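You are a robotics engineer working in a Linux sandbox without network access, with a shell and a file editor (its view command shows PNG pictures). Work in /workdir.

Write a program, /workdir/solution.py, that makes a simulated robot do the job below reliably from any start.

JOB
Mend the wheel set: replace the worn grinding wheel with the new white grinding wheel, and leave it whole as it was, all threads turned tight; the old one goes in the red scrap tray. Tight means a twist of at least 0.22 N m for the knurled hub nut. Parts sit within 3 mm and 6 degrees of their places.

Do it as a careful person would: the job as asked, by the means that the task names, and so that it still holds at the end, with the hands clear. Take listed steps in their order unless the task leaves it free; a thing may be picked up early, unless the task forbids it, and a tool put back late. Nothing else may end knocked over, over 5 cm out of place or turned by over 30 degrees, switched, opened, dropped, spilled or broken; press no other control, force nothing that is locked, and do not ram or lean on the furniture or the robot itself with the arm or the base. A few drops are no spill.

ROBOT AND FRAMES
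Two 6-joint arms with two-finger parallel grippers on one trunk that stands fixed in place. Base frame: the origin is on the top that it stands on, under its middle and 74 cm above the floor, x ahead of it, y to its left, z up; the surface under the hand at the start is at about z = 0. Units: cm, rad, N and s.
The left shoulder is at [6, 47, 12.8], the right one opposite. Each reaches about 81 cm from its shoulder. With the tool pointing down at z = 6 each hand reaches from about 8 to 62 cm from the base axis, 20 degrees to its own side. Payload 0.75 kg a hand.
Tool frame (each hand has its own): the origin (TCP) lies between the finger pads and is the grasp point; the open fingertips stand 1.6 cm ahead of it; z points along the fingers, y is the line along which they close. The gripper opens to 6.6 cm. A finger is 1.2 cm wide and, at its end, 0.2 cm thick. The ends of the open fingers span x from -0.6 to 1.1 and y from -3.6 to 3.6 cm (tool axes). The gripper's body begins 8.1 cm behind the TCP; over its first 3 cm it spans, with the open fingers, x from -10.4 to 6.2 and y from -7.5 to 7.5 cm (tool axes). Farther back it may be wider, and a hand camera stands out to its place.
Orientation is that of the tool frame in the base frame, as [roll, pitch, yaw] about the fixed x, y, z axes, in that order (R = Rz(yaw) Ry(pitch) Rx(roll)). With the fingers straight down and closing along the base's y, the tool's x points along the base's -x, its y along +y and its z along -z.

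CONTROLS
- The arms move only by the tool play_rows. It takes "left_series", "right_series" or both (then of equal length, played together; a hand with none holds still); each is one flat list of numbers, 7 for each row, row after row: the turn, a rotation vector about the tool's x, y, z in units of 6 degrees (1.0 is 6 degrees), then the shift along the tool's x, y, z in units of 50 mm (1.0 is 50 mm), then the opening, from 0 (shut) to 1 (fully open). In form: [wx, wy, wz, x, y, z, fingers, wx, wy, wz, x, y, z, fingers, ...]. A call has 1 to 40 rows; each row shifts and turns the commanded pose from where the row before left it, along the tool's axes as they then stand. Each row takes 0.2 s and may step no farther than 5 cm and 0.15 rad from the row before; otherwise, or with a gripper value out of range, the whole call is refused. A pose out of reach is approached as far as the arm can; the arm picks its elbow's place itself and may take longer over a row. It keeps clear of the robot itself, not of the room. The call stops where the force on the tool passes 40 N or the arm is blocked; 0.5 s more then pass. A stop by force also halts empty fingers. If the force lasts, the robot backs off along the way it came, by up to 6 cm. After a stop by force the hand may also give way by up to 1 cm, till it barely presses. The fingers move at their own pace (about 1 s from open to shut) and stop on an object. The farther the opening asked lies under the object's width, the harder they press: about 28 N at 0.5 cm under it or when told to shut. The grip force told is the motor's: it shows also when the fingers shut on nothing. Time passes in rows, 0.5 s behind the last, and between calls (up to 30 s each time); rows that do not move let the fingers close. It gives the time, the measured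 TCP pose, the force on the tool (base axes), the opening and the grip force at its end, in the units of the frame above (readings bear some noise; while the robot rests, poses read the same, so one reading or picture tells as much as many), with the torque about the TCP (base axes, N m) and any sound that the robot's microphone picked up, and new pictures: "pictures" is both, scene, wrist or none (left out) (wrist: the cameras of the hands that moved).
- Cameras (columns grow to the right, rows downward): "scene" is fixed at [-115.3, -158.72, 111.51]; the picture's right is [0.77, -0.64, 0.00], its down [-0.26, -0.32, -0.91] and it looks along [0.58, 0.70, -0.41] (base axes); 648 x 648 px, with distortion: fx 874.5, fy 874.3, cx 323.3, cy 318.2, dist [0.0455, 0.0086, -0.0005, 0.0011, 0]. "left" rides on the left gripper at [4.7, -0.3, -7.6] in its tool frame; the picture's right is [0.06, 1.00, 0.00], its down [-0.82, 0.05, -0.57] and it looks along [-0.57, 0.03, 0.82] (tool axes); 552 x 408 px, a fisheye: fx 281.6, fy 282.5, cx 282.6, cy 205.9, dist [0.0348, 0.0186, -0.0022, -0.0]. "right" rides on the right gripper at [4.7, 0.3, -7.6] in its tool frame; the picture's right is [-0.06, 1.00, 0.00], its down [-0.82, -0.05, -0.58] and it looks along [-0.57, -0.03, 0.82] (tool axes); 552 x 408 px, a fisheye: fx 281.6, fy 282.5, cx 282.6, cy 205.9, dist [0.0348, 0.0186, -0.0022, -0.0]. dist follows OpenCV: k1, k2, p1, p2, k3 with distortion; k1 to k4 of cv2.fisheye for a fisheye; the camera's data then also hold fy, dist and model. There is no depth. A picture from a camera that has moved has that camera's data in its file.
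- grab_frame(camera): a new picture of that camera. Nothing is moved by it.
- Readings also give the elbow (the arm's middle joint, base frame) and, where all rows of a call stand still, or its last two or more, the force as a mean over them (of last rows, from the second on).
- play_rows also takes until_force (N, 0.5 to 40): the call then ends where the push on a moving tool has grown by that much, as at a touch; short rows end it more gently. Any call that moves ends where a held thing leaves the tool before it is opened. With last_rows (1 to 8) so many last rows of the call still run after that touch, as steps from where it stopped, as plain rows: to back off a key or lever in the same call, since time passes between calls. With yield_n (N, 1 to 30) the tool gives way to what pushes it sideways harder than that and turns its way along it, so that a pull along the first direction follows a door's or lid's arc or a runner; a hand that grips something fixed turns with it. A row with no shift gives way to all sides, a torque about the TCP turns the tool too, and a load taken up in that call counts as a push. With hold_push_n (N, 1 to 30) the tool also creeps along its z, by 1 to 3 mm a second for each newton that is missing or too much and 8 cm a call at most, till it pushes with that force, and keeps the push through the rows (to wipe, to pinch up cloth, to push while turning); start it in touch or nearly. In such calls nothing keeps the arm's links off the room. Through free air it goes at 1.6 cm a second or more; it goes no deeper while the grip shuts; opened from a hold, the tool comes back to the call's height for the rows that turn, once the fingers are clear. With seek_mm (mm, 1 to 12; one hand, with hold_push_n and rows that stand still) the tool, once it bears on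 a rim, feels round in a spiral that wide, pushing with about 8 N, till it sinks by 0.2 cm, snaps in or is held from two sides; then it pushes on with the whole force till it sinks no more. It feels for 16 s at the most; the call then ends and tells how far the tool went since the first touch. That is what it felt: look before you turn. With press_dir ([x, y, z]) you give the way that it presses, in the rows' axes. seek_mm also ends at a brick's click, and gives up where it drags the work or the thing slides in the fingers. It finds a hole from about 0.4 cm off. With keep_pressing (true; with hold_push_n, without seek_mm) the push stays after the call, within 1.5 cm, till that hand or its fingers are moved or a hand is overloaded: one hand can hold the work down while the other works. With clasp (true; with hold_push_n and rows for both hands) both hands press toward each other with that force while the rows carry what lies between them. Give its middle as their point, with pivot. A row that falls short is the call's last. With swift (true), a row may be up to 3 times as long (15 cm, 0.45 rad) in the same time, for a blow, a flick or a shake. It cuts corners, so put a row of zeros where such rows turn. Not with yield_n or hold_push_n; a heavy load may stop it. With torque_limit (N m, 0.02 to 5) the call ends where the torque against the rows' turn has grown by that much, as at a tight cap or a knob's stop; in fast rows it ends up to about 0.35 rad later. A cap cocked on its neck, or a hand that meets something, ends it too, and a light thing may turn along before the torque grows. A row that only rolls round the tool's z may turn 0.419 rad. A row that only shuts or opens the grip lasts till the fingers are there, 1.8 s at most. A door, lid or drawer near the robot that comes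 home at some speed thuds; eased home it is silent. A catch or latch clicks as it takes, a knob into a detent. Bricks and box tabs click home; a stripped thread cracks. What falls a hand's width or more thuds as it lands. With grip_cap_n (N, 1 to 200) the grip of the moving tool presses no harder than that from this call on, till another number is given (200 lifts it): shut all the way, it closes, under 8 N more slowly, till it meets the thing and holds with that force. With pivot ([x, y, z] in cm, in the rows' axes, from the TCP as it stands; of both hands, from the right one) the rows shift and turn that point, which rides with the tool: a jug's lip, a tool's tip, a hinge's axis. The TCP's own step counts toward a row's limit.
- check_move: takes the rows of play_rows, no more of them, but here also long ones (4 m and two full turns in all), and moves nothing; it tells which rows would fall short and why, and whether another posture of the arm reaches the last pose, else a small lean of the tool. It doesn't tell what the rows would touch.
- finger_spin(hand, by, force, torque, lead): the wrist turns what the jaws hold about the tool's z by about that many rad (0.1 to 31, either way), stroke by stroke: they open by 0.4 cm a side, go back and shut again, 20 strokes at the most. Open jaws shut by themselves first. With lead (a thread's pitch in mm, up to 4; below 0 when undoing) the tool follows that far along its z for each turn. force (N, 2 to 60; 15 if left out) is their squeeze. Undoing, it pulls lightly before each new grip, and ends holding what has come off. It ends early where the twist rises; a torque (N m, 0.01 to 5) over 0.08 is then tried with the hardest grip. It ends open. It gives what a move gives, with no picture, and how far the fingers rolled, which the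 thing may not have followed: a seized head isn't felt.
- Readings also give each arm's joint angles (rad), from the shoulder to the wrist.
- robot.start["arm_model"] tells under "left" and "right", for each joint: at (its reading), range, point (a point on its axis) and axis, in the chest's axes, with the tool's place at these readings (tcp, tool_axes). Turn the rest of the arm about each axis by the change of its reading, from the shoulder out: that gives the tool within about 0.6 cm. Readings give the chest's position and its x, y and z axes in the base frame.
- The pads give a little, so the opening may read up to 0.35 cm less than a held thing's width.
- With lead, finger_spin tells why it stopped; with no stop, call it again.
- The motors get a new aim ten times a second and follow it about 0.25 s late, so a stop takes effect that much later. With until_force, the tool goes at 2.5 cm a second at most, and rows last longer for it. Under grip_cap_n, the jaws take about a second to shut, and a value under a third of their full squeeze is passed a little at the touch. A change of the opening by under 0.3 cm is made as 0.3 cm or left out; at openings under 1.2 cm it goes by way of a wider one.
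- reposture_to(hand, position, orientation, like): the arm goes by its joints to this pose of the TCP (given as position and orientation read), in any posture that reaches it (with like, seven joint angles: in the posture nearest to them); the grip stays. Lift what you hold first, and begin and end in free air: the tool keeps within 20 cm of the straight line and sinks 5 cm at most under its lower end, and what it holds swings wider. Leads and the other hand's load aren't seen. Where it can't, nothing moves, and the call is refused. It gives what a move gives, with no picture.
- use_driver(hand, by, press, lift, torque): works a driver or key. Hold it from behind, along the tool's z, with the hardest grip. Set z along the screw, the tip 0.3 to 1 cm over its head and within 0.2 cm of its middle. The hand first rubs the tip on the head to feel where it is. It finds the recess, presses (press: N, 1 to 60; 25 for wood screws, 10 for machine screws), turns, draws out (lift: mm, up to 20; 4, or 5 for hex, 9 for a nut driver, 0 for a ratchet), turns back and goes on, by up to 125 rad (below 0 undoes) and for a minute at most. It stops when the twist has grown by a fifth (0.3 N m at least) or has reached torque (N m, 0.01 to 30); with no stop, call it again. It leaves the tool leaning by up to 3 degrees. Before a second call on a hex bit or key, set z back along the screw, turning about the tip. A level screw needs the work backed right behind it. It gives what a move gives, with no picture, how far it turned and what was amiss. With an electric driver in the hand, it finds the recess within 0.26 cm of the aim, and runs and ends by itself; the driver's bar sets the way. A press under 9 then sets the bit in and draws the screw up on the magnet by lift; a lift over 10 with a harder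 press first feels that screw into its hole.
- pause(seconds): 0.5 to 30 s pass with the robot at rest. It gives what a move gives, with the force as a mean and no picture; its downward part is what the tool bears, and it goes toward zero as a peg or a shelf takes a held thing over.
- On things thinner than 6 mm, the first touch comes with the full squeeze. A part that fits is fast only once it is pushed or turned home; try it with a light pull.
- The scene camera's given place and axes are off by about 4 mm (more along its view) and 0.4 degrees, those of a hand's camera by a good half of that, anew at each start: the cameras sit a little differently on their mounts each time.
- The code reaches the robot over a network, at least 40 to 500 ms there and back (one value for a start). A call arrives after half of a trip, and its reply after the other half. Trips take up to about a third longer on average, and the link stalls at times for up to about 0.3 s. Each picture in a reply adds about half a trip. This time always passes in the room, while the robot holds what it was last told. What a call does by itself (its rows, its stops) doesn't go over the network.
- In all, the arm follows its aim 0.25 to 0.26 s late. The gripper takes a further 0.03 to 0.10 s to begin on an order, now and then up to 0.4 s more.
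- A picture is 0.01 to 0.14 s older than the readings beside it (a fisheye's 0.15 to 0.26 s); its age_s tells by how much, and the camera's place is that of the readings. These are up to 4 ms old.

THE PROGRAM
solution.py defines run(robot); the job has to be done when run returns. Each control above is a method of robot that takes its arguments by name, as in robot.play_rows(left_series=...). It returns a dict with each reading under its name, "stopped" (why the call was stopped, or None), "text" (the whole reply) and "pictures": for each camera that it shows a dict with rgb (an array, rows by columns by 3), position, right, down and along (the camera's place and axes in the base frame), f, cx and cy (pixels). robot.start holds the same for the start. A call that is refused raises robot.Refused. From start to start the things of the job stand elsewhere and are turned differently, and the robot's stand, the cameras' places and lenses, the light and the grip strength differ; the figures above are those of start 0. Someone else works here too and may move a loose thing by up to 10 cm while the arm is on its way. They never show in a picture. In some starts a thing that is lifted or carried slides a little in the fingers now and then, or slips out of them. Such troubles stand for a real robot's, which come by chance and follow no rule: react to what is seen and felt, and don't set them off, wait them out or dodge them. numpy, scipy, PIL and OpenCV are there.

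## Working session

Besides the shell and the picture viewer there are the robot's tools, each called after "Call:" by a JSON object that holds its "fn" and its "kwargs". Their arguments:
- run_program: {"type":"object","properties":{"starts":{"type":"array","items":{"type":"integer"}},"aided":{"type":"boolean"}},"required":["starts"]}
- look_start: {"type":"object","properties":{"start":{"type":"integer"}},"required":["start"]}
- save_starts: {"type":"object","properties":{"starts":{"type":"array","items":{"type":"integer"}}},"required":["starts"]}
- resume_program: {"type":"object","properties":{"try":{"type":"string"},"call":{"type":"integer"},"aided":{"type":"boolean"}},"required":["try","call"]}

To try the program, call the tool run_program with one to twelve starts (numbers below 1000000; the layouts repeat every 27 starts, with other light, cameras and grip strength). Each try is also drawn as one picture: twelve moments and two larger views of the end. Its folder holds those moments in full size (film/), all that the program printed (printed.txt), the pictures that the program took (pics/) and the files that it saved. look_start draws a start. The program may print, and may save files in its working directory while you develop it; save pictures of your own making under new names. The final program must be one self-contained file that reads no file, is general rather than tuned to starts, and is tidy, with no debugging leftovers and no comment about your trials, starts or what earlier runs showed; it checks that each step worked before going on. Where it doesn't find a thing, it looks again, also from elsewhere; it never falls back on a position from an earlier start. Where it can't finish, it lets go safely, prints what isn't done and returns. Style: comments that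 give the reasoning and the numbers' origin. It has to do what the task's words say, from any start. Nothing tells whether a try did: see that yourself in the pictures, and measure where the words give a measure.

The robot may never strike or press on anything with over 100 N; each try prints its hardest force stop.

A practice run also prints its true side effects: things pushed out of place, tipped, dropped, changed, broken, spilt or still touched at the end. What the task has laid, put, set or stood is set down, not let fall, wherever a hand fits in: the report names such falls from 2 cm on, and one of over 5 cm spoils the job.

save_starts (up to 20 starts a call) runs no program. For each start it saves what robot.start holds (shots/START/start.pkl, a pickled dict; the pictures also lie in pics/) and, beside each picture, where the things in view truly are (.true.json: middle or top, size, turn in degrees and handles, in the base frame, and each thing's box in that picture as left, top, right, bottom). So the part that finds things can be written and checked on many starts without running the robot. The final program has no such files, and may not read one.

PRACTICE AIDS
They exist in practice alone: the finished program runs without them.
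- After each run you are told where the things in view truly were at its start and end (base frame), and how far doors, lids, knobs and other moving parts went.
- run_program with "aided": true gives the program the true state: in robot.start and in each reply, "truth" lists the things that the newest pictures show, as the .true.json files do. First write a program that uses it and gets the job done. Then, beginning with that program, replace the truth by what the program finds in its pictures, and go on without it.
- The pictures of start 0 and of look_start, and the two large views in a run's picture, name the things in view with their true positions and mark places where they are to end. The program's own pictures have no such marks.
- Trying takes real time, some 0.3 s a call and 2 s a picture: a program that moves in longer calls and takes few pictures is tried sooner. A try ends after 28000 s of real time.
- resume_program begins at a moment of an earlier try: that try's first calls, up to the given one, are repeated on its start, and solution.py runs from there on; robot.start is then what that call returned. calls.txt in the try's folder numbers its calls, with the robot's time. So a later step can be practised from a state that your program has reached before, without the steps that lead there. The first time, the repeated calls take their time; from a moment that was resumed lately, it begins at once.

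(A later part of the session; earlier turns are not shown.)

```bash
cd /workdir; cat src/60_ways.py src/70_survey.py
```

```text
# ---------------------------------------------------------------- ways to take and set down

TIPS = 1.6  # the fingertips stand this far ahead of the TCP
OVER_SPINDLE = SPINDLE_TIP + 1.7  # height of a part's foot when it is carried over the hub
THREAD_TOP = 15.75  # height of the nut's foot where it rests on the thread's first turn
WHEEL_WEIGHT = 5.0  # N


def from_above(part, foot):
    """Tool pose at a ring on the z axis. The fingertips end 0.3 cm over its foot, and at the tall
    spacer 1 cm, which keeps the gripper's body over the spindle's tip."""
    return (foot + TIPS + (1.0 if part.name == "spacer" else 0.3)) * UP, axes(-UP, heading(0))


def at_rim(height, tilt, back=0.0):
    """Tool pose at a wheel on the z axis, with a finger over and one under its rim: the wheel is too
    wide for the gripper. The fingertips are at `height`; the hand points down by `tilt` degrees."""
    R = axes([-np.cos(np.radians(tilt)), 0, -np.sin(np.radians(tilt))], heading(np.pi / 2))
    return np.array([PINCH - TIPS + back, 0, height]) - TIPS * R[:, 2], R


def manoeuvre(part, on, foot, taking):
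    """The poses that set a part down with its foot at a height on the z axis; backwards they take it.

    Returns the poses with the part (from over the place down to it), those of the empty hand
    from there on, and the fingers' gap for these."""
    base = on.name if on else "bench"
    if not part.is_wheel:
        over = from_above(part, OVER_SPINDLE if base == "hub" else foot + 6.5)
        return [over, from_above(part, foot + (0.0 if taking else 0.08))], [over], FULL_GAP
    middle, high = foot + part.height / 2, OVER_SPINDLE + part.height / 2
    if base == "hub" and taking:
        # The gripper's rail reaches 7.5 cm down at 9.7 cm behind the tips, so at the lower wheel the
        # hand has to tilt. On the way up it tilts the other way, by as much as a wheel droops in
        # the fingers: a wheel jams on the spindle at 5 degrees. The gap lets a finger in between two wheels.
        tilt = max(0.0, np.degrees((7.97 - middle) / 9.7))
        laden = [at_rim(high, -1.5), at_rim(middle + 0.6 + 0.45 * tilt, -1.5), at_rim(middle + 0.05, tilt)]
        return laden, [at_rim(middle + 0.1, tilt + 0.5, 4.2), at_rim(high, 10, 5)], 2.8
    if base == "hub":
        # The lower wheel goes its last 2 cm on the lower finger as the gripper opens, so the hand stays level.
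        low = max(middle + 0.1, 9.6)
        gap = FULL_GAP if low > middle + 1 else 2.7
        return [at_rim(high, 0), at_rim(low, 0)], [at_rim(low, 0, 4.5), at_rim(high, 10, 5)], gap
    if base == "rest":
        # At 14 degrees the rail clears the bench, and the wheel just touches the rest's far edge.
        return [at_rim(16, 14), at_rim(5.75, 14)], [at_rim(5.75, 14, 4.5), at_rim(17, 20, 5)], FULL_GAP
    # The wheel's far edge meets the tray's floor; the lower finger then lets the near edge down.
    empty = [at_rim(4.8, 42, -0.8), at_rim(5.5, 42, 3), at_rim(17, 42, 5)]
    return [at_rim(16, 28), at_rim(6.55, 28)], empty, FULL_GAP


def smooth(chain, q):
    """Whether rows can follow joint paths: in range, with no jump and no straight wrist."""
    return ((chain.margin(q) > 0.04).all(-1) & (np.abs(q[..., 4]) > 0.22).all(-1)
            & (np.abs(np.diff(q, axis=-2)) < 0.5).all((-1, -2)))


def grip_width(part):
    return part.height if part.is_wheel else 2 * part.radius


class Way:
    """A manoeuvre at a place, turned to a bearing, with the hand one or the other way up."""

    def __init__(self, arm, part, on, place, taking, bearing, roll):
        self.arm, self.part, self.on, self.place = arm, part, on, np.array(place, float)
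        self.taking, self.bearing, self.roll = taking, bearing, roll
        self.q, self.clearance = None, 0.0  # postures along it, set by the planner
        self.lay_out()

    def lay_out(self, in_hand=None):
        """Work out the poses, for a part that sits in the hand as meant or as measured."""
        laden, empty, self.gap = manoeuvre(self.part, self.on, self.place[2], self.taking)
        p, R = at_rim(self.part.height / 2, 0) if self.part.is_wheel else from_above(self.part, 0)
        turn, roll = about(2, self.bearing), about(2, self.roll)
        self.in_hand = -p @ R @ roll, (R @ roll).T
        poses = [(self.place * [1, 1, 0] + turn @ p, turn @ R @ roll) for p, R in laden + empty]
        if in_hand is not None:
            # The part is round, so of its turn in the hand only the tilt of its axis matters.
            level = from_rotvec(np.cross(in_hand[1][:, 2], self.in_hand[1][:, 2]))
            poses = [(p + R @ (self.in_hand[0] - level @ in_hand[0]), R @ level) for p, R in poses]
        self.laden, self.empty = poses[:len(laden)], poses[len(laden):]


class Planner:
    """Chooses arm, bearing and path for bringing a part from one place to another."""

    def __init__(self, room):
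        self.room = room

    def ways(self, arm, part, on, place, taking, rolls=(0.0, np.pi), bends=(1, -1)):
        """All ways of one arm at a place that keep clear of everything."""
        found, bearings = [], np.radians(np.arange(0, 360, 7.5 if part.is_wheel else 15))
        touching = self.room.group(on) if on else []
        turns = about(2, bearings)
        self.room.other(arm).claim = self.room.other(arm).home  # that is where the idle arm will be
        for roll in rolls if part.is_wheel else (0.0,):
            first = Way(arm, part, on, place * UP, taking, 0.0, roll)
            ps, Rs = between(first.laden + first.empty, 2.5, 0.15)
            count = len(between(first.laden, 2.5, 0.15)[0])
            for bend in bends:
                q = arm.chain.solve(place * [1, 1, 0] + ps @ np.swapaxes(turns, 1, 2), turns[:, None] @ Rs, bend)
                usable = np.flatnonzero(smooth(arm.chain, q))
                if not len(usable):
                    continue
                laden = self.room.clearance(arm, q[usable, :count], grip_width(part), touching, part)
                empty = self.room.clearance(arm, q[usable, count - 1:], first.gap, touching, part)
                for i, least in zip(usable, np.minimum(laden.min(1), empty.min(1))):
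                    if least > 0.3:
                        found.append(Way(arm, part, on, place, taking, bearings[i], roll))
                        found[-1].q, found[-1].clearance = q[i], least
        self.room.other(arm).claim = None
        return found

    def carry(self, way, start):
        """Postures that bring the part from posture `start` to the beginning of a way, or None."""
        chain, part = way.arm.chain, way.part
        (p0, R0), (p1, R1) = chain.pose(start), chain.pose(way.q[0])
        aside, load = unit(np.cross(UP, p1 - p0)), load_spheres(part, *way.in_hand)
        steps = (1.8, 0.07) if part.is_wheel else (2.5, 0.12)
        for off, rise, share in itertools.product((0, 9, -9), (0, 4), (0.5, 0.25, 0.75)):
            via = p0 + share * (p1 - p0) + off * aside
            via[2] = max(p0[2], p1[2]) + rise
            poses = [(p0, R0), (via, R0 @ from_rotvec(share * to_rotvec(R0.T @ R1))), (p1, R1)]
            q = chain.solve(*between(poses, *steps), np.sign(start[4]))
            if smooth(chain, q):
                clear = self.room.clearance(way.arm, q, grip_width(part), carried=part, load=load)
                if clear.min() > min(1.2, clear[0] - 0.15, clear[-1] - 0.15):
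                    return q
        return None

    def pair(self, takes, puts):
        """The roomiest way to take and way to set down between which the part can be carried."""
        pairs = [(min(take.clearance, put.clearance) + 0.1 * (take.clearance + put.clearance)
                  - 0.25 * np.abs(take.q[0] - put.q[0]).max(), take, put)
                 for take in takes for put in puts
                 if take.arm is put.arm and take.roll == put.roll and take.q[0, 4] * put.q[0, 4] > 0]
        pairs.sort(key=lambda entry: -entry[0])
        # Neighbours in the list fail alike, so go on through it in growing strides.
        for i in np.unique(np.geomspace(1, len(pairs), 30).astype(int)) if pairs else ():
            _, take, put = pairs[i - 1]
            if self.carry(put, take.q[0]) is not None:
                return take, put
        return None

    def plan(self, part, on, place):
        """Ways to take a part where it is and to set it down at a place, or None."""
        takes, puts = [], []
        for arm in self.room.arms:
            own = self.ways(arm, part, part.on, part.p, True)
            takes, puts = takes + own, puts + (self.ways(arm, part, on, place, False) if own else [])
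        return self.pair(takes, puts)

    def rehearse(self, pink_rest):
        """Plan all moves of the wheels, with the pink one waiting on a certain rest.

        Returns the least clearance and the spheres that the hands will sweep; nothing is changed."""
        room, named = self.room, self.room.named
        things, (hub,), (tray,) = room.things, named("hub"), named("tray")
        (pink,), (worn,), (white,) = (named(colour + " wheel") for colour in ("pink", "worn", "white"))
        before = [(wheel, wheel.p, wheel.on) for wheel in (pink, worn, white)]
        room.things = [thing for thing in things if thing.is_wheel or thing.on is not hub]
        least, swept = GOOD, []
        for wheel, on in ((pink, pink_rest), (worn, tray), (white, hub), (pink, hub)):
            ways = self.plan(wheel, on, place_on(wheel, on))
            if ways is None:
                least = 0.0
                break
            for way in ways:
                P, radii = arm_spheres(way.arm.chain, way.q, hand_spheres(way.gap))
                swept.append(np.column_stack([P.reshape(-1, 3), np.tile(radii, len(P))]))
                least = min(least, way.clearance)
            wheel.p, wheel.on = place_on(wheel, on), on
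        for wheel, p, on in before:
            wheel.p, wheel.on = p, on
        room.things = things
        return least, np.vstack(swept) if swept else None

    def spots(self, ring, keep_free):
        """Places on the bench for a ring, near the hub first, clear of all things and of some spheres."""
        room, (hub,) = self.room, self.room.named("hub")
        P = grid(hub.p, 44, 2.0, 0)[:, :3]
        # The bench's edge doesn't show against the floor, but the bench is a rectangle square
        # to the robot, so it reaches at least as far each way as the things that stand on it.
        feet = np.vstack([thing.p + circle(thing.radius, 0) for thing in room.things if thing.on is None])
        P = P[(P[:, 0] > feet[:, 0].min() + 3) & (P[:, 0] < feet[:, 0].max() - 3) & (np.abs(P[:, 1]) < 40)]
        P = P[np.min([room.distance(P + z * UP, [ring]) for z in (1, 4, 8)], 0) > ring.radius + 2.2]
        low = keep_free[keep_free[:, 2] - keep_free[:, 3] < 5.0]
        P = P[(Thing(ring.name, (0, 0, 0)).distance(low[:, :3] - P[:, None]) - low[:, 3]).min(1) > 1.5]
        return P[np.argsort(np.linalg.norm(P - hub.p, axis=1))]

    def parking(self, ring, keep_free):
        """The nearest spot to which a ring can be brought with room to spare, else the roomiest."""
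        takes = {arm: self.ways(arm, ring, ring.on, ring.p, True) for arm in self.room.arms}
        best, most = None, 0.0
        for spot in self.spots(ring, keep_free):
            for arm in takes:
                puts = [way for way in self.ways(arm, ring, None, spot, False) if way.clearance > most]
                ways = self.pair(takes[arm], puts)
                if ways:
                    best, most = spot, ways[1].clearance
            if most > 2.0:
                break
        return best


def place_on(part, on):
    """Where a part's foot belongs on the hub, a rest or the tray."""
    seat = THREAD_TOP if part.name == "nut" else SEATS[part.name]
    return on.p * [1, 1, 0] + {"hub": seat, "rest": ON_REST, "tray": IN_TRAY}[on.name] * UP


# ---------------------------------------------------------------- knowing the bench

FOUND = 0.55  # the least score of marks that counts as the thing; look-alikes score lower
FLAT = [1.0, 1.0, 0, 0, 0, 0]  # spreads of a thing that stands level at a known height


def grid(centre, reach, step, z, turns=(0.0,)):
    """Trials for a Search within `reach` of a place."""
    side = np.arange(-reach, reach + 0.01, step)
    trials = np.stack(np.meshgrid(centre[0] + side, centre[1] + side, z, turns), -1).reshape(-1, 4)
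    return trials[np.hypot(*(trials[:, :2] - centre[:2]).T) <= reach]


def wheel_set(place):
    """The hub with all its parts as they are at the start."""
    hub = Thing("hub", place * [1, 1, 0])
    return [hub] + [Thing(name, hub.p + seat * UP, on=hub) for name, seat in SEATS.items() if name != "white wheel"]


class Bench:
    """Moves empty hands, takes pictures and keeps the room's things up to date with them."""

    def __init__(self, robot):
        self.robot = robot
        self.arms = [Arm(robot, side) for side in ("left", "right")]
        self.room = Room(self.arms)

    def travel(self, arm, goal):
        """Swing an empty hand to a posture along a clear route."""
        for attempt in range(4):
            route = self.room.route(arm, goal, direct=attempt == 0)
            if route is None:
                continue
            try:
                for via in route:
                    arm.swing(via)
                return
            except self.robot.Refused:
                pass  # the robot's own check is stricter than this route's; try another one
        raise Trouble(f"no clear route for the {arm.side} arm")

    def go_home(self, arm):
        if np.abs(arm.goal - arm.home).max() > 0.2:
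            self.travel(arm, arm.home)

    def look_at(self, arm, target, distances, looked_at=(), unlike=()):
        """A view of a place from the nearest posture, or from the one most unlike some earlier views."""
        q = self.room.viewpoints(arm, target, distances, looked_at)
        if not len(q):
            return None
        merit = -np.abs(q - arm.goal).max(1)
        earlier = [view.q for view in unlike if view.arm is arm]
        if earlier:
            # Turns of the wrist's roll and spin count less, since they have twice the others' range.
            apart = np.linalg.norm((q[:, None] - earlier) * [2, 1.5, 1.5, 0.6, 1, 0.5], axis=2).min(1)
            merit = apart + 0.25 * merit
        self.travel(arm, q[merit.argmax()])
        return arm.look()

    def search(self, views, thing, trials, step, turn=0.0):
        """The best place for a thing among trials, and its score. It can't stand in another thing."""
        others = [t for t in self.room.things if t is not thing and t is not thing.on and t.on is not thing]
        apart = np.min([t.distance(trials[:, :3] + UP * thing.height / 2) for t in others], 0)
        trials = trials[apart > min(thing.radius, 4.0) / 2]
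        return Search(views, thing, others).best(trials, step, turn) if len(trials) else (None, 0.0)

    def discover(self, views, thing, trials, step, turn=0.0):
        """Add a thing to the room if the views show it."""
        found, score = self.search(views, thing, trials, step, turn)
        if score >= FOUND:
            thing.p, thing.R = found[:3], about(2, found[3]) @ thing.R
            self.room.things.append(thing)
        return score >= FOUND

    def survey(self):
        """Find all things and calibrate both arms by them."""
        room, middle = self.room, np.array([15.0, 0.0, 8.0])
        room.unknown_up_to = 27.0  # the tallest thing on the bench is the leaflet
        for arm in self.arms:
            self.go_home(arm)
        views = []
        for arm in self.arms * 3:
            views.append(self.look_at(arm, middle, (34, 40), unlike=views))
            pink = Thing("pink wheel", middle)
            found, score = self.search(views[-1:], pink, grid(middle, 30, 1.0, SEATS[pink.name]), 1.0)
            if score >= FOUND:
                break
            self.go_home(arm)
        else:
            raise Trouble("the wheel set was not found")
        room.things += wheel_set(found[:3])
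        self.hub = room.named("hub")[0]
        room.unknown_up_to = 19.0  # the views of the wheel set are all near it, far from the leaflet
        for arm in (arm, room.other(arm)):
            for _ in range(12):
                if sum(view.arm is arm for view in views) < 6:
                    view = self.look_at(arm, self.hub.p + 9 * UP, (24, 32), room.group(self.hub), views)
                    views += [view] if view else []
            self.go_home(arm)
        self.calibrate(views)
        for attempt in range(8):
            missing = self.find_the_rest(views)
            if not missing:
                break
            for arm in self.arms:  # look round the wheel set, a quarter at a time and then in between
                view = self.look_at(arm, self.hub.p + 25 * heading(attempt * np.pi * 0.625), (45, 55), unlike=views)
                views += [view] if view else []
                self.go_home(arm)
        else:
            raise Trouble(f"the {missing} was not found")
        loose = [(room.group(thing), [1, 1, 0, 0, 0, 0.1 * (thing.name in ("hub", "tray"))])
                 for thing in room.things if thing.name in ("hub", "tray", "rest")]
        loose += [([thing], [0.2, 0.2, 0, 0, 0, 0]) for thing in room.things if thing.is_wheel]  # play in the bore
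        self.edges = adjust(views, room.things, loose, arms=self.arms, reaches=(6, 4, 3, 2))
        self.views = views
        room.unknown_up_to = 0.0

    def calibrate(self, views):
        """Fit the arms' error figures so that all views agree on where the wheel set stands."""
        stack, used, edges = self.room.group(self.hub), [], []
        for view in views:
            # The readings are too far off for edges to be matched at once: first find the set in
            # this view alone, then let the camera go to wherever fits the set's outline best.
            pink = Thing("pink wheel", self.hub.p)
            found, score = Search([view], pink, []).best(grid(self.hub.p, 12, 0.8, SEATS[pink.name]), 0.8)
            if score >= FOUND:
                edges += adjust([view], wheel_set(found[:3]), slack=(2.0, 0.06), reaches=(10, 7, 5, 3))
                used.append(view)
                view.slack[:] = 0
                view.place()
        if min(sum(view.arm is arm for view in used) for arm in self.arms) < 4:
            raise Trouble("too few views of the wheel set to calibrate the arms")
        loose = [(stack, [5, 5, 0, 0, 0, 0.1])]
        adjust(used, stack, loose, arms=self.arms, reaches=(100,), edges=edges)
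        adjust(views, stack, loose, arms=self.arms, reaches=(6, 4, 3))

    def find_the_rest(self, views):
        """Search the views for the things round the wheel set. Returns the name of one still missing."""
        room, centre = self.room, self.hub.p
        if not room.named("leaflet"):
            # It leans back by 31 degrees and is set up to face the wheel set, more or less.
            trials = np.array([np.r_[centre + away * heading(bearing), bearing + skew]
                               for away in np.arange(14, 40, 2.0) for bearing in np.arange(0, 6.28, 0.1)
                               for skew in np.arange(-0.5, 0.51, 0.1)])
            self.discover(views, Thing("leaflet", centre, about(1, 0.54)), trials, 2.0, 0.1)
        if not room.named("tray"):
            self.discover(views, Thing("tray", centre), grid(centre, 45, 2.0, 0, np.arange(0, 3.1, 0.2)), 2.0, 0.2)
        if not room.named("white wheel"):
            white = Thing("white wheel", centre)
            if self.discover(views, white, grid(centre, 45, 1.0, ON_REST), 1.0):
                white.on = Thing("rest", white.p * [1, 1, 0])
                room.things.append(white.on)
        for name in ("leaflet", "tray", "white wheel"):
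            if not room.named(name):
                return name
        for _ in range(3):
            if not self.discover(views, Thing("rest", centre), grid(centre, 42, 0.8, 0), 0.8):
                break
        return "free rest" if len(room.named("rest")) < 2 else None
```

```bash
cd /workdir; cat dev/dbg.py dev/r_survey.py dev/mock.py dev/t_plan.py dev/off.py; cat dev/exp_common.py
```

```text
import pickle, os, time, threading, sys, types, traceback
T0=time.time(); ALARM=[600]
def _watch():
    while time.time()-T0<ALARM[0]: threading.Event().wait(2)
    log('WATCHDOG'); os._exit(3)
threading.Thread(target=_watch,daemon=True).start()
np.set_printoptions(precision=2, suppress=True, linewidth=190)
NAMES={'pink grinding wheel':'pink wheel','white grinding wheel':'white wheel','worn grinding wheel':'worn wheel','steel flange':'flange','brass thrust collar':'collar','knurled hub nut':'nut','green wheel spacer':'spacer','wheel rest':'rest','red scrap tray':'tray','leaflet':'leaflet'}
SPY=[None]
def log(*a):
    with open('log.txt','a') as f: print(*(['#%d %.0fs'%(SPY[0].n,SPY[0].t)] if SPY[0] else []),*a,file=f)
class Spy:
    """counts calls, keeps the newest truth"""
    def __init__(s,robot,n=0): s.r=robot; s.start=robot.start; s.Refused=robot.Refused; s.n=n; s.truth=robot.start.get('truth',[]); s.t=0; SPY[0]=s
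    def __getattr__(s,name):
        def f(**kw):
            try: d=getattr(s.r,name)(**kw)
            except s.Refused as e: log('REFUSED',name,str(e)[:300]); raise
            s.n+=1
            if d.get('truth'): s.truth=d['truth']
            s.t=d.get('time_s',s.t)
            extra=[l for l in d['text'].split('\n') if not l.startswith(('left_','right_','chest','time_s','taken','left joints','right joints','truth'))]
            if extra or d['stopped']: log('   %s'%(name),d['stopped'] or '',[e[:400] for e in extra if e not in str(d['stopped'])])
            return d
        return f
def true_of(spy,name):
    return [t for t in spy.truth if NAMES.get(t['name'])==name]
def versus(thing):
    """estimate minus truth"""
    ts=true_of(SPY[0],thing.name)
    if not ts: return '%s %s (no truth)'%(thing.name,thing.p)
    c=thing.p+thing.R[:,2]*(thing.height/2); t=min(ts,key=lambda t:np.linalg.norm(np.array(t['centre'])[:2]-c[:2]))
    return '%s %s err %s tilt %.1f/%s'%(thing.name,thing.p,c-t['centre'],np.degrees(np.arccos(min(1,thing.R[2,2]))),t.get('tilt'))
def draw(view,edges=None,k=1):
    im=cv2.resize(view.picture['rgb'][:,:,::-1],None,fx=k,fy=k,interpolation=cv2.INTER_CUBIC)
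    if edges is not None:
        for (u,v),w in zip(edges.target-edges.miss[:,None]*edges.normal,edges.weight): cv2.circle(im,(int((u+.5)*k),int((v+.5)*k)),int(k>1),(0,255,0) if w>0.08 else (0,0,255),-1)
    return im
def boot():
    m=types.ModuleType(__name__); m.__dict__.update(globals()); sys.modules[__name__]=m
class P(pickle.Pickler):
    def persistent_id(s,o): return 'robot' if isinstance(o,Spy) else None
def save(o,tag):
    P(open(tag+'.pkl','wb')).dump((o,SPY[0].n)); log('saved',tag)
def load(path,robot=None):
    class U(pickle.Unpickler):
        def find_class(s,m,n): return globals()[n] if n in globals() and isinstance(globals()[n],type) and not m.startswith(('numpy','scipy')) else super().find_class(m,n)
        def persistent_load(s,i): return robot
    return U(open(path,'rb')).load()
_s=Bench.search
def _search(self,views,thing,*a):
    f,s=_s(self,views,thing,*a); log('search',thing.name,len(views),f,round(s,2)); return f,s
Bench.search=_search
def run(robot):
    boot(); robot=Spy(robot); b=Bench(robot); allv=[]
    _l=Arm.look
    def look(a): v=_l(a); allv.append(v); return v
    Arm.look=look
    try: b.survey()
    except Exception: log(traceback.format_exc())
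    Arm.look=_l
    log('cpu',time.process_time(),'wall',time.time()-T0)
    for v in allv: v.rgb=v.rgb.astype(np.float16)
    save((b,allv),'survey')
    robot.grab_frame(camera='scene')
    for t in b.room.things[2:]: log(versus(t))
    for A in b.arms: e=A.chain.error; log(np.degrees(e[:6]),e[6:9],np.degrees(e[9:11]),e[11:14],np.degrees(e[14:]))
    log('inl',np.array([np.mean(e.weight>.08) for e in b.edges]))
    ims=[draw(v,e) for v,e in zip(b.views,b.edges)]; ims+=[0*ims[0]]*(-len(ims)%4)
    cv2.imwrite('fit.png',np.vstack([np.hstack(ims[i:i+4]) for i in range(0,len(ims),4)]))
class Mock:
    """kinematics only; pictures are ray-cast from true things"""
    class Refused(Exception): pass
    def __init__(s,n):
        s.L=layout(n); s.start=s.L['start']; s.ch={k:Chain(k,s.start) for k in('left','right')}
        s.q={k:np.delete(s.start[k+'_joint angles'],2) for k in s.ch}; s.gap={k:6.6 for k in s.ch}; s.n=0; s.t=0
        s.cam={}
        for k in s.ch:
            p,R=s.ch[k].pose(s.q[k]); pic=s.start['pictures'][k]; s.cam[k]=(R.T@(pic['position']-p),R.T@camera_axes(pic))
        s.things=true_things(s.L)
    def reply(s):
        d=dict(stopped=None,text='',time_s=s.t); s.n+=1
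        for k in s.ch:
            p,R=s.ch[k].pose(s.q[k]); d.update({k+'_joint angles':np.insert(s.q[k],2,0),k+'_position':p,k+'_orientation':Rotation.from_matrix(R).as_euler('xyz'),k+'_grip_width':s.gap[k],k+'_moment':[0,0,0]})
        return d
    def reposture_to(s,hand,position,orientation,like):
        q=np.delete(like,2); s.t+=1.3+np.abs(q-s.q[hand]).max()*.7; s.q[hand]=q; return s.reply()
    def play_rows(s,**kw): s.t+=1.3; return s.reply()
    def grab_frame(s,camera):
        d=s.reply(); pic=dict(s.start['pictures'][camera]); p,R=s.ch[camera].pose(s.q[camera]); eye=p+R@s.cam[camera][0]; C=R@s.cam[camera][1]
        v,u=np.mgrid[0:408:2,0:552:2]+.5; x,y=(u-pic['cx'])/pic['f'],(v-pic['cy'])/pic['fy']; r=np.hypot(x,y); A=np.linspace(0,1.6,80); a=np.interp(r,A*np.polyval(np.r_[pic['dist'][::-1],1],A*A),A)
        rays=np.stack([x/r*np.sin(a),y/r*np.sin(a),np.cos(a)],-1)@C.T
        im=cast_rays(s.things,eye,rays.reshape(-1,3))[1].reshape(204,276,3)
        pic['rgb']=cv2.resize(im.astype(np.uint8),(552,408)); d['pictures']={camera:pic}; return d
def true_things(L):
    T=wheel_set(np.r_[L['S'],0]); r=Thing('rest',np.r_[L['white'],0]); T+=[r,Thing('white wheel',np.r_[L['white'],3.4],on=r)]+[Thing('rest',np.r_[c,0]) for c in L['rests']]
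    y=np.radians(L['leaf'][1]+90); lf=Thing('leaflet',np.r_[L['leaf'][0],0]-9.65*heading(y),about(2,y)@about(1,.54))
    return T+[Thing('tray',np.r_[L['tray'][0],0],about(2,np.radians(L['tray'][1]))),lf]
exec(open('/workdir/dev/off.py').read()); exec(open('/workdir/dev/mock.py').read())
for s in map(int,sys.argv[1:]):
    t=time.time(); r=Mock(s); b=Bench(r); b.room.things+=r.things; pl=Planner(b.room); room=b.room; hub=room.named('hub')[0]
    for a in b.arms: a.q=a.goal=a.home.copy()
    res=[(pl.rehearse(x),x) for x in room.named('rest')[1:]]
    (least,swept),rest=max(res,key=lambda e:e[0][0]); out='%2d rests %s'%(s,np.array([e[0][0] for e in res]))
    if least>0:
        keep=np.vstack([swept,np.r_[rest.p+2*UP,7.8]]); out+=' |'
        g=lambda n:room.named(n)[0]
        for n,on in [('nut',None),('collar',None),('flange',None),('pink wheel',rest),('spacer',None),('worn wheel',g('tray'))]+[(n,hub) for n in('white wheel','spacer','pink wheel','flange','collar','nut')]:
            part=g(n); w=None
            place=place_on(part,on) if on else pl.parking(part,keep); k=0 if on else len(pl.spots(part,keep))
            if place is not None: w=pl.plan(part,on,place)
            if not w: out+=' FAIL '+n; break
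            out+=' %s:%s%.1f/%.1f'%(n[:2],w[0].arm.side[0],w[0].clearance,w[1].clearance)+('(%d,%d)'%(np.degrees(w[0].bearing),np.degrees(w[1].bearing)) if part.is_wheel else '' if on else '[%d:%d,%d]'%(k,*place[:2]))
            part.p,part.on=place,on
    print(out,'%.0fs'%(time.time()-t),flush=True)
import sys,pickle,json,glob,time; sys.path.insert(0,'/workdir/dev')
for f in sorted(glob.glob('/workdir/src/*.py')): exec(compile(open(f).read(),f,'exec'))
from layouts import layout
from mont import mont
np.set_printoptions(precision=2,suppress=True,linewidth=200)
class Still:
    def __init__(s,start): s.start=start

def say(A,tag=''):
    p,R=A.pose; gp,gR=A.chain.pose(A.goal)
    log(tag,'#%d'%A.robot.n,A.side,'p',p,'err',p-gp,'rot',np.degrees(to_rotvec(R@gR.T)),'gap',A.gap,'F',A.force,'M',A.reply[A.side+'_moment'])
def tr(robot,*names):
    robot.grab_frame(camera='scene')
    log('    truth',[(n,t['centre'],t['tilt'],t['yaw']) for n in names for t in true_of(robot,n)])
def save(robot,state,tag):
    for a in state['arms'].values(): a.robot=None
    pickle.dump((state,robot.n),open(tag+'.pkl','wb'))
    for a in state['arms'].values(): a.robot=robot
    log('saved',tag,'call',robot.n)
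def load(robot,path):
    import sys
    class U(pickle.Unpickler):
        def find_class(s,m,n): return globals()[n] if n in('Arm','Chain','Thing','View','Job','Edges') else super().find_class(m,n)
    state,n=U(open(path,'rb')).load(); robot=Spy(robot,n)
    for a in state['arms'].values():
        a.robot=robot; a.__dict__.setdefault('weight',0.); a.__dict__.setdefault('weight_at',np.zeros(3))
    return robot,state
def go(A,p,R,bend=None):
    qs=[A.chain.solve(np.array(p,float),R,b) for b in((1,-1) if bend is None else (bend,))]; qs=[q for q in qs if A.chain.margin(q)>0.03]
    A.swing(min(qs,key=lambda q:np.abs(q-A.q).sum()))
def rim(c,z,az,tilt,roll,back=0,r=6.4):
    u=heading(np.radians(az)); tilt=np.radians(tilt); R=axes(-u*np.cos(tilt)-UP*np.sin(tilt),roll*np.cross(UP,u))
    return np.r_[c[:2],z]+u*(r+back),R
def down(az): return axes(-UP,heading(np.radians(az)))
def boot():
    import sys,types
    m=types.ModuleType(__name__); m.__dict__.update(globals()); sys.modules[__name__]=m
def roll(A,to,dz=0.0,step=0.4,**opt):
    """pure wrist roll to q6=to"""
    n=int(np.ceil(abs(to-A.goal[5])/step)); d=(to-A.goal[5])/n*A.chain.sign
    row=[0,0,d/np.radians(6),0,0,0,A.opening/FULL_GAP]
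    A.read(A.robot.play_rows(**{A.side+'_series':row*n},**opt))
    if A.reply['stopped']: A.lost_aim(); return A.reply['stopped']
    A.aim=(A.aim[0],A.aim[1]@about(2,d*n)); A.goal=A.goal.copy(); A.goal[5]=to
def ring_to(A,name,src,zgrip,dst,az,ztop=21.5,az2=None):
    """src, dst: foot positions"""
    robot=A.robot; az2=az if az2 is None else az2
    if src is not None:
        A.fingers(6.6); A.glide((np.r_[src[:2],ztop],down(az)),step=3,turn=.13); A.settle(); A.settle(src+UP*zgrip,down(az)); say(A,'at '+name); A.look()
        A.fingers(0); say(A,'shut'); tr(robot,name)
    p,R=A.chain.pose(A.goal)
    r=A.glide((np.r_[p[:2],ztop],R),step=0.5); say(A,'lifted '+str(r)); tr(robot,name); A.look()
    A.glide((np.r_[dst[:2],ztop],down(az2)),step=3,turn=.13); A.settle(dst+UP*(zgrip+1),down(az2)); say(A,'over'); tr(robot,name)
    r=A.glide((dst+UP*(zgrip-0.1),down(az2)),step=0.3); say(A,'down '+str(r)); tr(robot,name)
    A.fingers(6.6); say(A,'open'); tr(robot,name); A.glide((dst+UP*8,down(az2))); A.look(); A.glide((np.r_[dst[:2],ztop],down(az2)),step=3)
def truth_room(robot,state):
    room=Room(list(state['arms'].values())); robot.grab_frame(camera='scene'); T={}
    S=state['S']; T['hub']=Thing('hub',S); k=0
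    for t in robot.truth:
        n=NAMES.get(t['name'])
        if n: k+=n=='rest'; T[n+(str(k) if n=='rest' else '')]=Thing(n,t['centre'][:2]+[t['foot_top_z'][0]],about(2,np.radians(t['yaw'])))
        if t['name']=='leaflet':
            y=np.radians(t['yaw']+90); T['leaflet']=Thing('leaflet',np.r_[t['centre'][:2],0]-9.65*heading(y),about(2,y)@about(1,0.54),outlined=False)
    room.things+=list(T.values()); return room,T
def chk(room,A,poses,touching=(),gap=None,load=None):
    path=A.line(poses); c=room.clearance(A,path,A.gap if gap is None else gap,touching,load).min(); log('   clearance %.2f'%c)
    if c<0: raise Trouble('would collide')

def lag(A,tag=''): log('   ',tag,'q',A.q,'joint lag mrad',((A.goal-A.q)*1000).round(),'rub',A.rubbing)
def tipped(c,z,az,tilt,roll,r=6.4,back=0):
    """hand with its fingertips at radius r-1.6 and height z"""
    p,R=rim(c,z,az,tilt,roll,back,r-1.6); return p-1.6*R[:,2],R
def handtilt(A): return round(-np.degrees(np.arcsin(A.pose[1][2,2])),2)
```

```bash
cd /workdir; ls runs; cat runs/023_start0/log.txt | tail -40; cat dev/layouts.py
```

```text
002_start1
004_start0
005_start4
006_start4
006_start9
007_start3
008_start3
009_start2
010_start2
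011_start2
012_start2
013_start2
013_start7
014_start2
014_start7
015_start2
016_start2
017_start2
018_start2
019_start2
020_start2
021_start2
022_start2
023_start0
023_start3
#5 7s search pink wheel 1 [18.58  1.29 10.7   0.  ] 0.66
#51 84s search leaflet 12 [41.09 -7.8  -0.    6.28] 0.9
#51 84s search tray 12 [ 23.75 -23.42   0.     2.15] 0.84
#51 84s search white wheel 12 [ 6.33 18.59  3.4   0.  ] 0.87
#51 84s search rest 12 [19.41 28.57  0.    0.  ] 0.85
#51 84s search rest 12 [33.54 13.4   0.    0.  ] 0.83
#51 84s search rest 12 [ 14.36 -43.57   0.     0.  ] 0.42
#51 84s cpu 23.901968945 wall 78.15835475921631
#51 84s saved survey
#52 84s hub [18.35 -2.58  0.  ] (no truth)
#52 84s worn wheel [18.36 -2.58  6.9 ] err [ 0.36 -0.08 -0.05] tilt 0.0/0
#52 84s spacer [18.35 -2.58  8.2 ] (no truth)
#52 84s pink wheel [18.35 -2.59 10.7 ] err [ 0.35 -0.09 -0.05] tilt 0.0/0
#52 84s flange [18.35 -2.58 12.  ] err [ 0.35 -0.08  0.  ] tilt 0.0/0
#52 84s collar [18.35 -2.58 13.6 ] err [ 0.35 -0.08 -0.05] tilt 0.0/0
#52 84s nut [18.35 -2.58 15.15] err [ 0.35 -0.08 -0.05] tilt 0.0/0
#52 84s leaflet [41.09 -7.8  -0.  ] (no truth)
#52 84s tray [ 23.82 -22.89  -0.  ] err [ 0.32 -0.19 -0.  ] tilt 0.0/0
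#52 84s white wheel [ 6.39 18.52  3.4 ] err [ 0.39  0.02 -0.05] tilt 0.0/0
#52 84s rest [ 6.51 18.37 -0.  ] err [-12.49 -10.13  -1.99] tilt 0.0/0
#52 84s rest [19.52 28.5  -0.  ] err [ 0.52 -0.   -1.99] tilt 0.0/0
#52 84s rest [33.46 13.34 -0.  ] err [ 14.46 -15.16  -1.99] tilt 0.0/0
#52 84s [-0.39  0.39  0.12  2.34 -2.57 -4.81] [-0.19  0.18 -0.04] [-0.41 -0.41] [-0.12  0.03 -0.12] [-0.05 -0.21  0.03]
#52 84s [-1.    0.1   0.05  2.22 -0.02 -0.7 ] [ 0.1  -0.2   0.13] [ 0.17 -0.06] [ 0.18 -0.09 -0.31] [ 0.03 -0.11  0.  ]
#52 84s inl [0.76 0.8  0.78 0.75 0.86 0.82 0.81 0.82 0.86 0.74 0.88 0.76]
import json,pickle,numpy as np
def layout(s):
    seen={}
    for c in ['scene','left','right']:
        for t in json.load(open(f'/workdir/shots/{s}/pics/000_{c}.true.json'))['things']:
            seen[(t['name'],tuple(t.get('centre',t.get('top'))))]=t
    g=lambda n:[t for k,t in seen.items() if k[0]==n]
    n=g('knurled hub nut')[0]; S=np.array(n['centre'][:2]); sg=1 if n['yaw']<0 else -1
    tr=g('red scrap tray'); lf=g('leaflet')
    return dict(S=S,sg=sg,white=np.array(g('white grinding wheel')[0]['centre'][:2]),rests=[S+sg*np.array([15,16]),S+sg*np.array([1,31])],
      tray=(np.array(tr[0]['centre'][:2]),tr[0]['yaw']) if tr else (np.array([15,-22.]),-80),leaf=(np.array(lf[0]['centre'][:2]),lf[0]['yaw']) if lf else (S+sg*np.array([32,0]),-90*sg),start=pickle.load(open(f'/workdir/shots/{s}/start.pkl','rb')))
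```

View /workdir/start0/pics/000_scene.png

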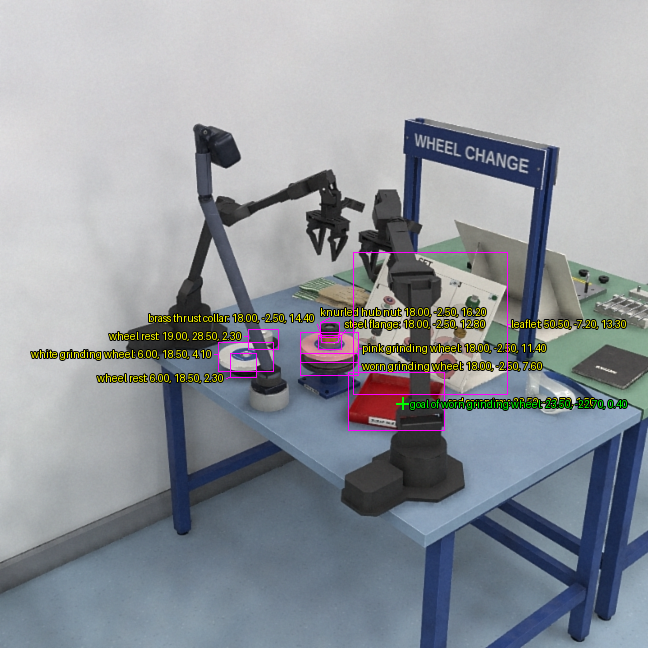

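```bash
cd /workdir; ls runs/023_start0 runs/023_start0/pics | head -60; ls runs/022_start2; cat runs/022_start2/log.txt | head -80; cat dev/mont.py
```

```text
runs/023_start0:
calls.txt
film
film.png
fit.png
log.txt
pics
printed.txt
solution.py
survey.pkl

runs/023_start0/pics:
000_left.json
000_left.png
000_right.json
000_right.png
000_scene.json
000_scene.png
006_left.json
006_left.png
012_left.json
012_left.png
017_left.json
017_left.png
022_left.json
022_left.png
027_left.json
027_left.png
031_left.json
031_left.png
036_right.json
036_right.png
041_right.json
041_right.png
046_right.json
046_right.png
051_right.json
051_right.png
056_right.json
056_right.png
061_right.json
061_right.png
065_scene.json
065_scene.png
calls.txt
film
film.png
log.txt
pics
printed.txt
solution.py
q6 19.9 lag -0.060 M 0.32 gap 4.88 [(163.0, 16.2), (-90.0, 14.4), (-93.0, 11.4)]
q6 17.1 lag -0.060 M 0.32 gap 4.88 [(160.0, 16.2), (-90.0, 14.4), (-93.0, 11.4)]
q6 14.5 lag -0.065 M 0.36 gap 4.88 [(157.0, 16.2), (-90.0, 14.4), (-93.0, 11.4)]
q6 11.5 lag -0.063 M 0.4 gap 4.88 [(155.0, 16.2), (-90.0, 14.4), (-93.0, 11.4)]
q6 9.1 lag -0.071 M 0.44 gap 4.88 [(153.0, 16.2), (-90.0, 14.4), (-93.0, 11.4)]
q6 6.1 lag -0.068 M 0.44 gap 4.88 [(150.0, 16.2), (-90.0, 14.4), (-93.0, 11.4)]
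q6 3.4 lag -0.072 M 0.45 gap 4.88 [(147.0, 16.2), (-90.0, 14.4), (-93.0, 11.4)]
back
q6 3.4 lag -0.021 M -0.23 gap 4.88 [(147.0, 16.2), (-90.0, 14.4), (-93.0, 11.4)]
q6 5.3 lag -0.005 M -0.4 gap 4.88 [(148.0, 16.2), (-90.0, 14.4), (-93.0, 11.4)]
q6 8.5 lag -0.011 M -0.44 gap 4.88 [(150.0, 16.2), (-90.0, 14.4), (-93.0, 11.4)]
q6 10.9 lag -0.001 M -0.42 gap 4.88 [(153.0, 16.2), (-90.0, 14.4), (-93.0, 11.4)]
q6 14.1 lag -0.009 M -0.35 gap 4.88 [(156.0, 16.2), (-90.0, 14.4), (-93.0, 11.4)]
q6 17.3 lag -0.015 M -0.31 gap 4.88 [(159.0, 16.2), (-90.0, 14.4), (-93.0, 11.4)]
q6 20.3 lag -0.016 M -0.3 gap 4.88 [(162.0, 16.2), (-90.0, 14.4), (-93.0, 11.4)]
q6 23.4 lag -0.020 M -0.26 gap 4.88 [(165.0, 16.2), (-90.0, 14.4), (-93.0, 11.4)]
q6 26.4 lag -0.022 M -0.17 gap 4.88 [(168.0, 16.2), (-90.0, 14.4), (-93.0, 11.4)]
on
q6 24.0 lag -0.060 M 0.21 gap 4.88 [(165.0, 16.2), (-90.0, 14.4), (-93.0, 11.4)]
q6 19.8 lag -0.068 M 0.29 gap 4.88 [(161.0, 16.2), (-90.0, 14.4), (-93.0, 11.4)]
q6 15.0 lag -0.064 M 0.39 gap 4.88 [(157.0, 16.2), (-90.0, 14.4), (-93.0, 11.4)]
q6 11.0 lag -0.073 M 0.46 gap 4.88 [(153.0, 16.2), (-90.0, 14.4), (-93.0, 11.4)]
q6 6.5 lag -0.076 M 0.47 gap 4.88 [(149.0, 16.2), (-90.0, 14.4), (-93.0, 11.4)]
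q6 2.4 lag -0.084 M 0.63 gap 4.88 [(146.0, 16.2), (-90.0, 14.4), (-93.0, 11.4)]
q6 -1.9 lag -0.089 M 0.66 gap 4.92 [(146.0, 16.2), (-90.0, 14.4), (-93.0, 11.4)]
q6 -6.2 lag -0.094 M 0.75 gap 4.95 [(146.0, 16.2), (-90.0, 14.4), (-93.0, 11.4)]
q6 -11.1 lag -0.088 M 0.71 gap 4.88 [(146.0, 16.2), (-90.0, 14.4), (-93.0, 11.4)]
q6 -17.0 lag -0.065 M 0.22 gap 4.88 [(146.0, 16.2), (-90.0, 14.4), (-93.0, 11.4)]
q6 -20.9 lag -0.078 M 0.51 gap 4.88 [(146.0, 16.2), (-90.0, 14.4), (-93.0, 11.4)]
q6 -24.7 lag -0.090 M 0.67 gap 4.92 [(146.0, 16.2), (-90.0, 14.4), (-93.0, 11.4)]
q6 -29.6 lag -0.086 M 0.67 gap 4.95 [(146.0, 16.2), (-90.0, 14.4), (-93.0, 11.4)]
q6 -33.9 lag -0.090 M 0.68 gap 4.88 [(146.0, 16.2), (-90.0, 14.4), (-93.0, 11.4)]
q6 -40.0 lag -0.064 M 0.23 gap 4.88 [(146.0, 16.2), (-90.0, 14.4), (-93.0, 11.4)]
q6 -43.7 lag -0.080 M 0.53 gap 4.88 [(146.0, 16.2), (-90.0, 14.4), (-93.0, 11.4)]
q6 -47.9 lag -0.086 M 0.66 gap 4.92 [(146.0, 16.2), (-90.0, 14.4), (-93.0, 11.4)]
q6 -52.8 lag -0.081 M 0.38 gap 4.95 [(146.0, 16.2), (-90.0, 14.4), (-93.0, 11.4)]
q6 -57.9 lag -0.072 M 0.44 gap 4.85 [(146.0, 16.2), (-90.0, 14.4), (-93.0, 11.4)]
q6 -61.2 lag -0.095 M 0.73 gap 4.85 [(146.0, 16.2), (-90.0, 14.4), (-93.0, 11.4)]
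q6 -67.0 lag -0.073 M 0.51 gap 4.75 [(146.0, 16.2), (-90.0, 14.4), (-93.0, 11.4)]
q6 -72.4 lag -0.058 M 0.19 gap 4.62 [(146.0, 16.2), (-90.0, 14.4), (-93.0, 11.4)]
import sys,cv2,numpy as np
def mont(files,cols,out='/tmp/m.png',scale=1.0):
    ims=[cv2.imread(f) if isinstance(f,str) else f for f in files]
    ims=[cv2.resize(i,None,fx=scale,fy=scale,interpolation=cv2.INTER_AREA if scale<1 else cv2.INTER_CUBIC) for i in ims]
    h=max(i.shape[0] for i in ims); w=max(i.shape[1] for i in ims)
    rows=(len(ims)+cols-1)//cols; M=np.zeros((rows*h,cols*w,3),np.uint8)
    for k,i in enumerate(ims):
        if isinstance(files[k],str): cv2.putText(i,files[k].split('/')[-1][:-4],(4,14),0,0.5,(0,255,255),1)
        M[k//cols*h:k//cols*h+i.shape[0],k%cols*w:k%cols*w+i.shape[1]]=i
    cv2.imwrite(out,M)
if __name__=='__main__': mont(sys.argv[3:],int(sys.argv[1]),scale=float(sys.argv[2]))
```

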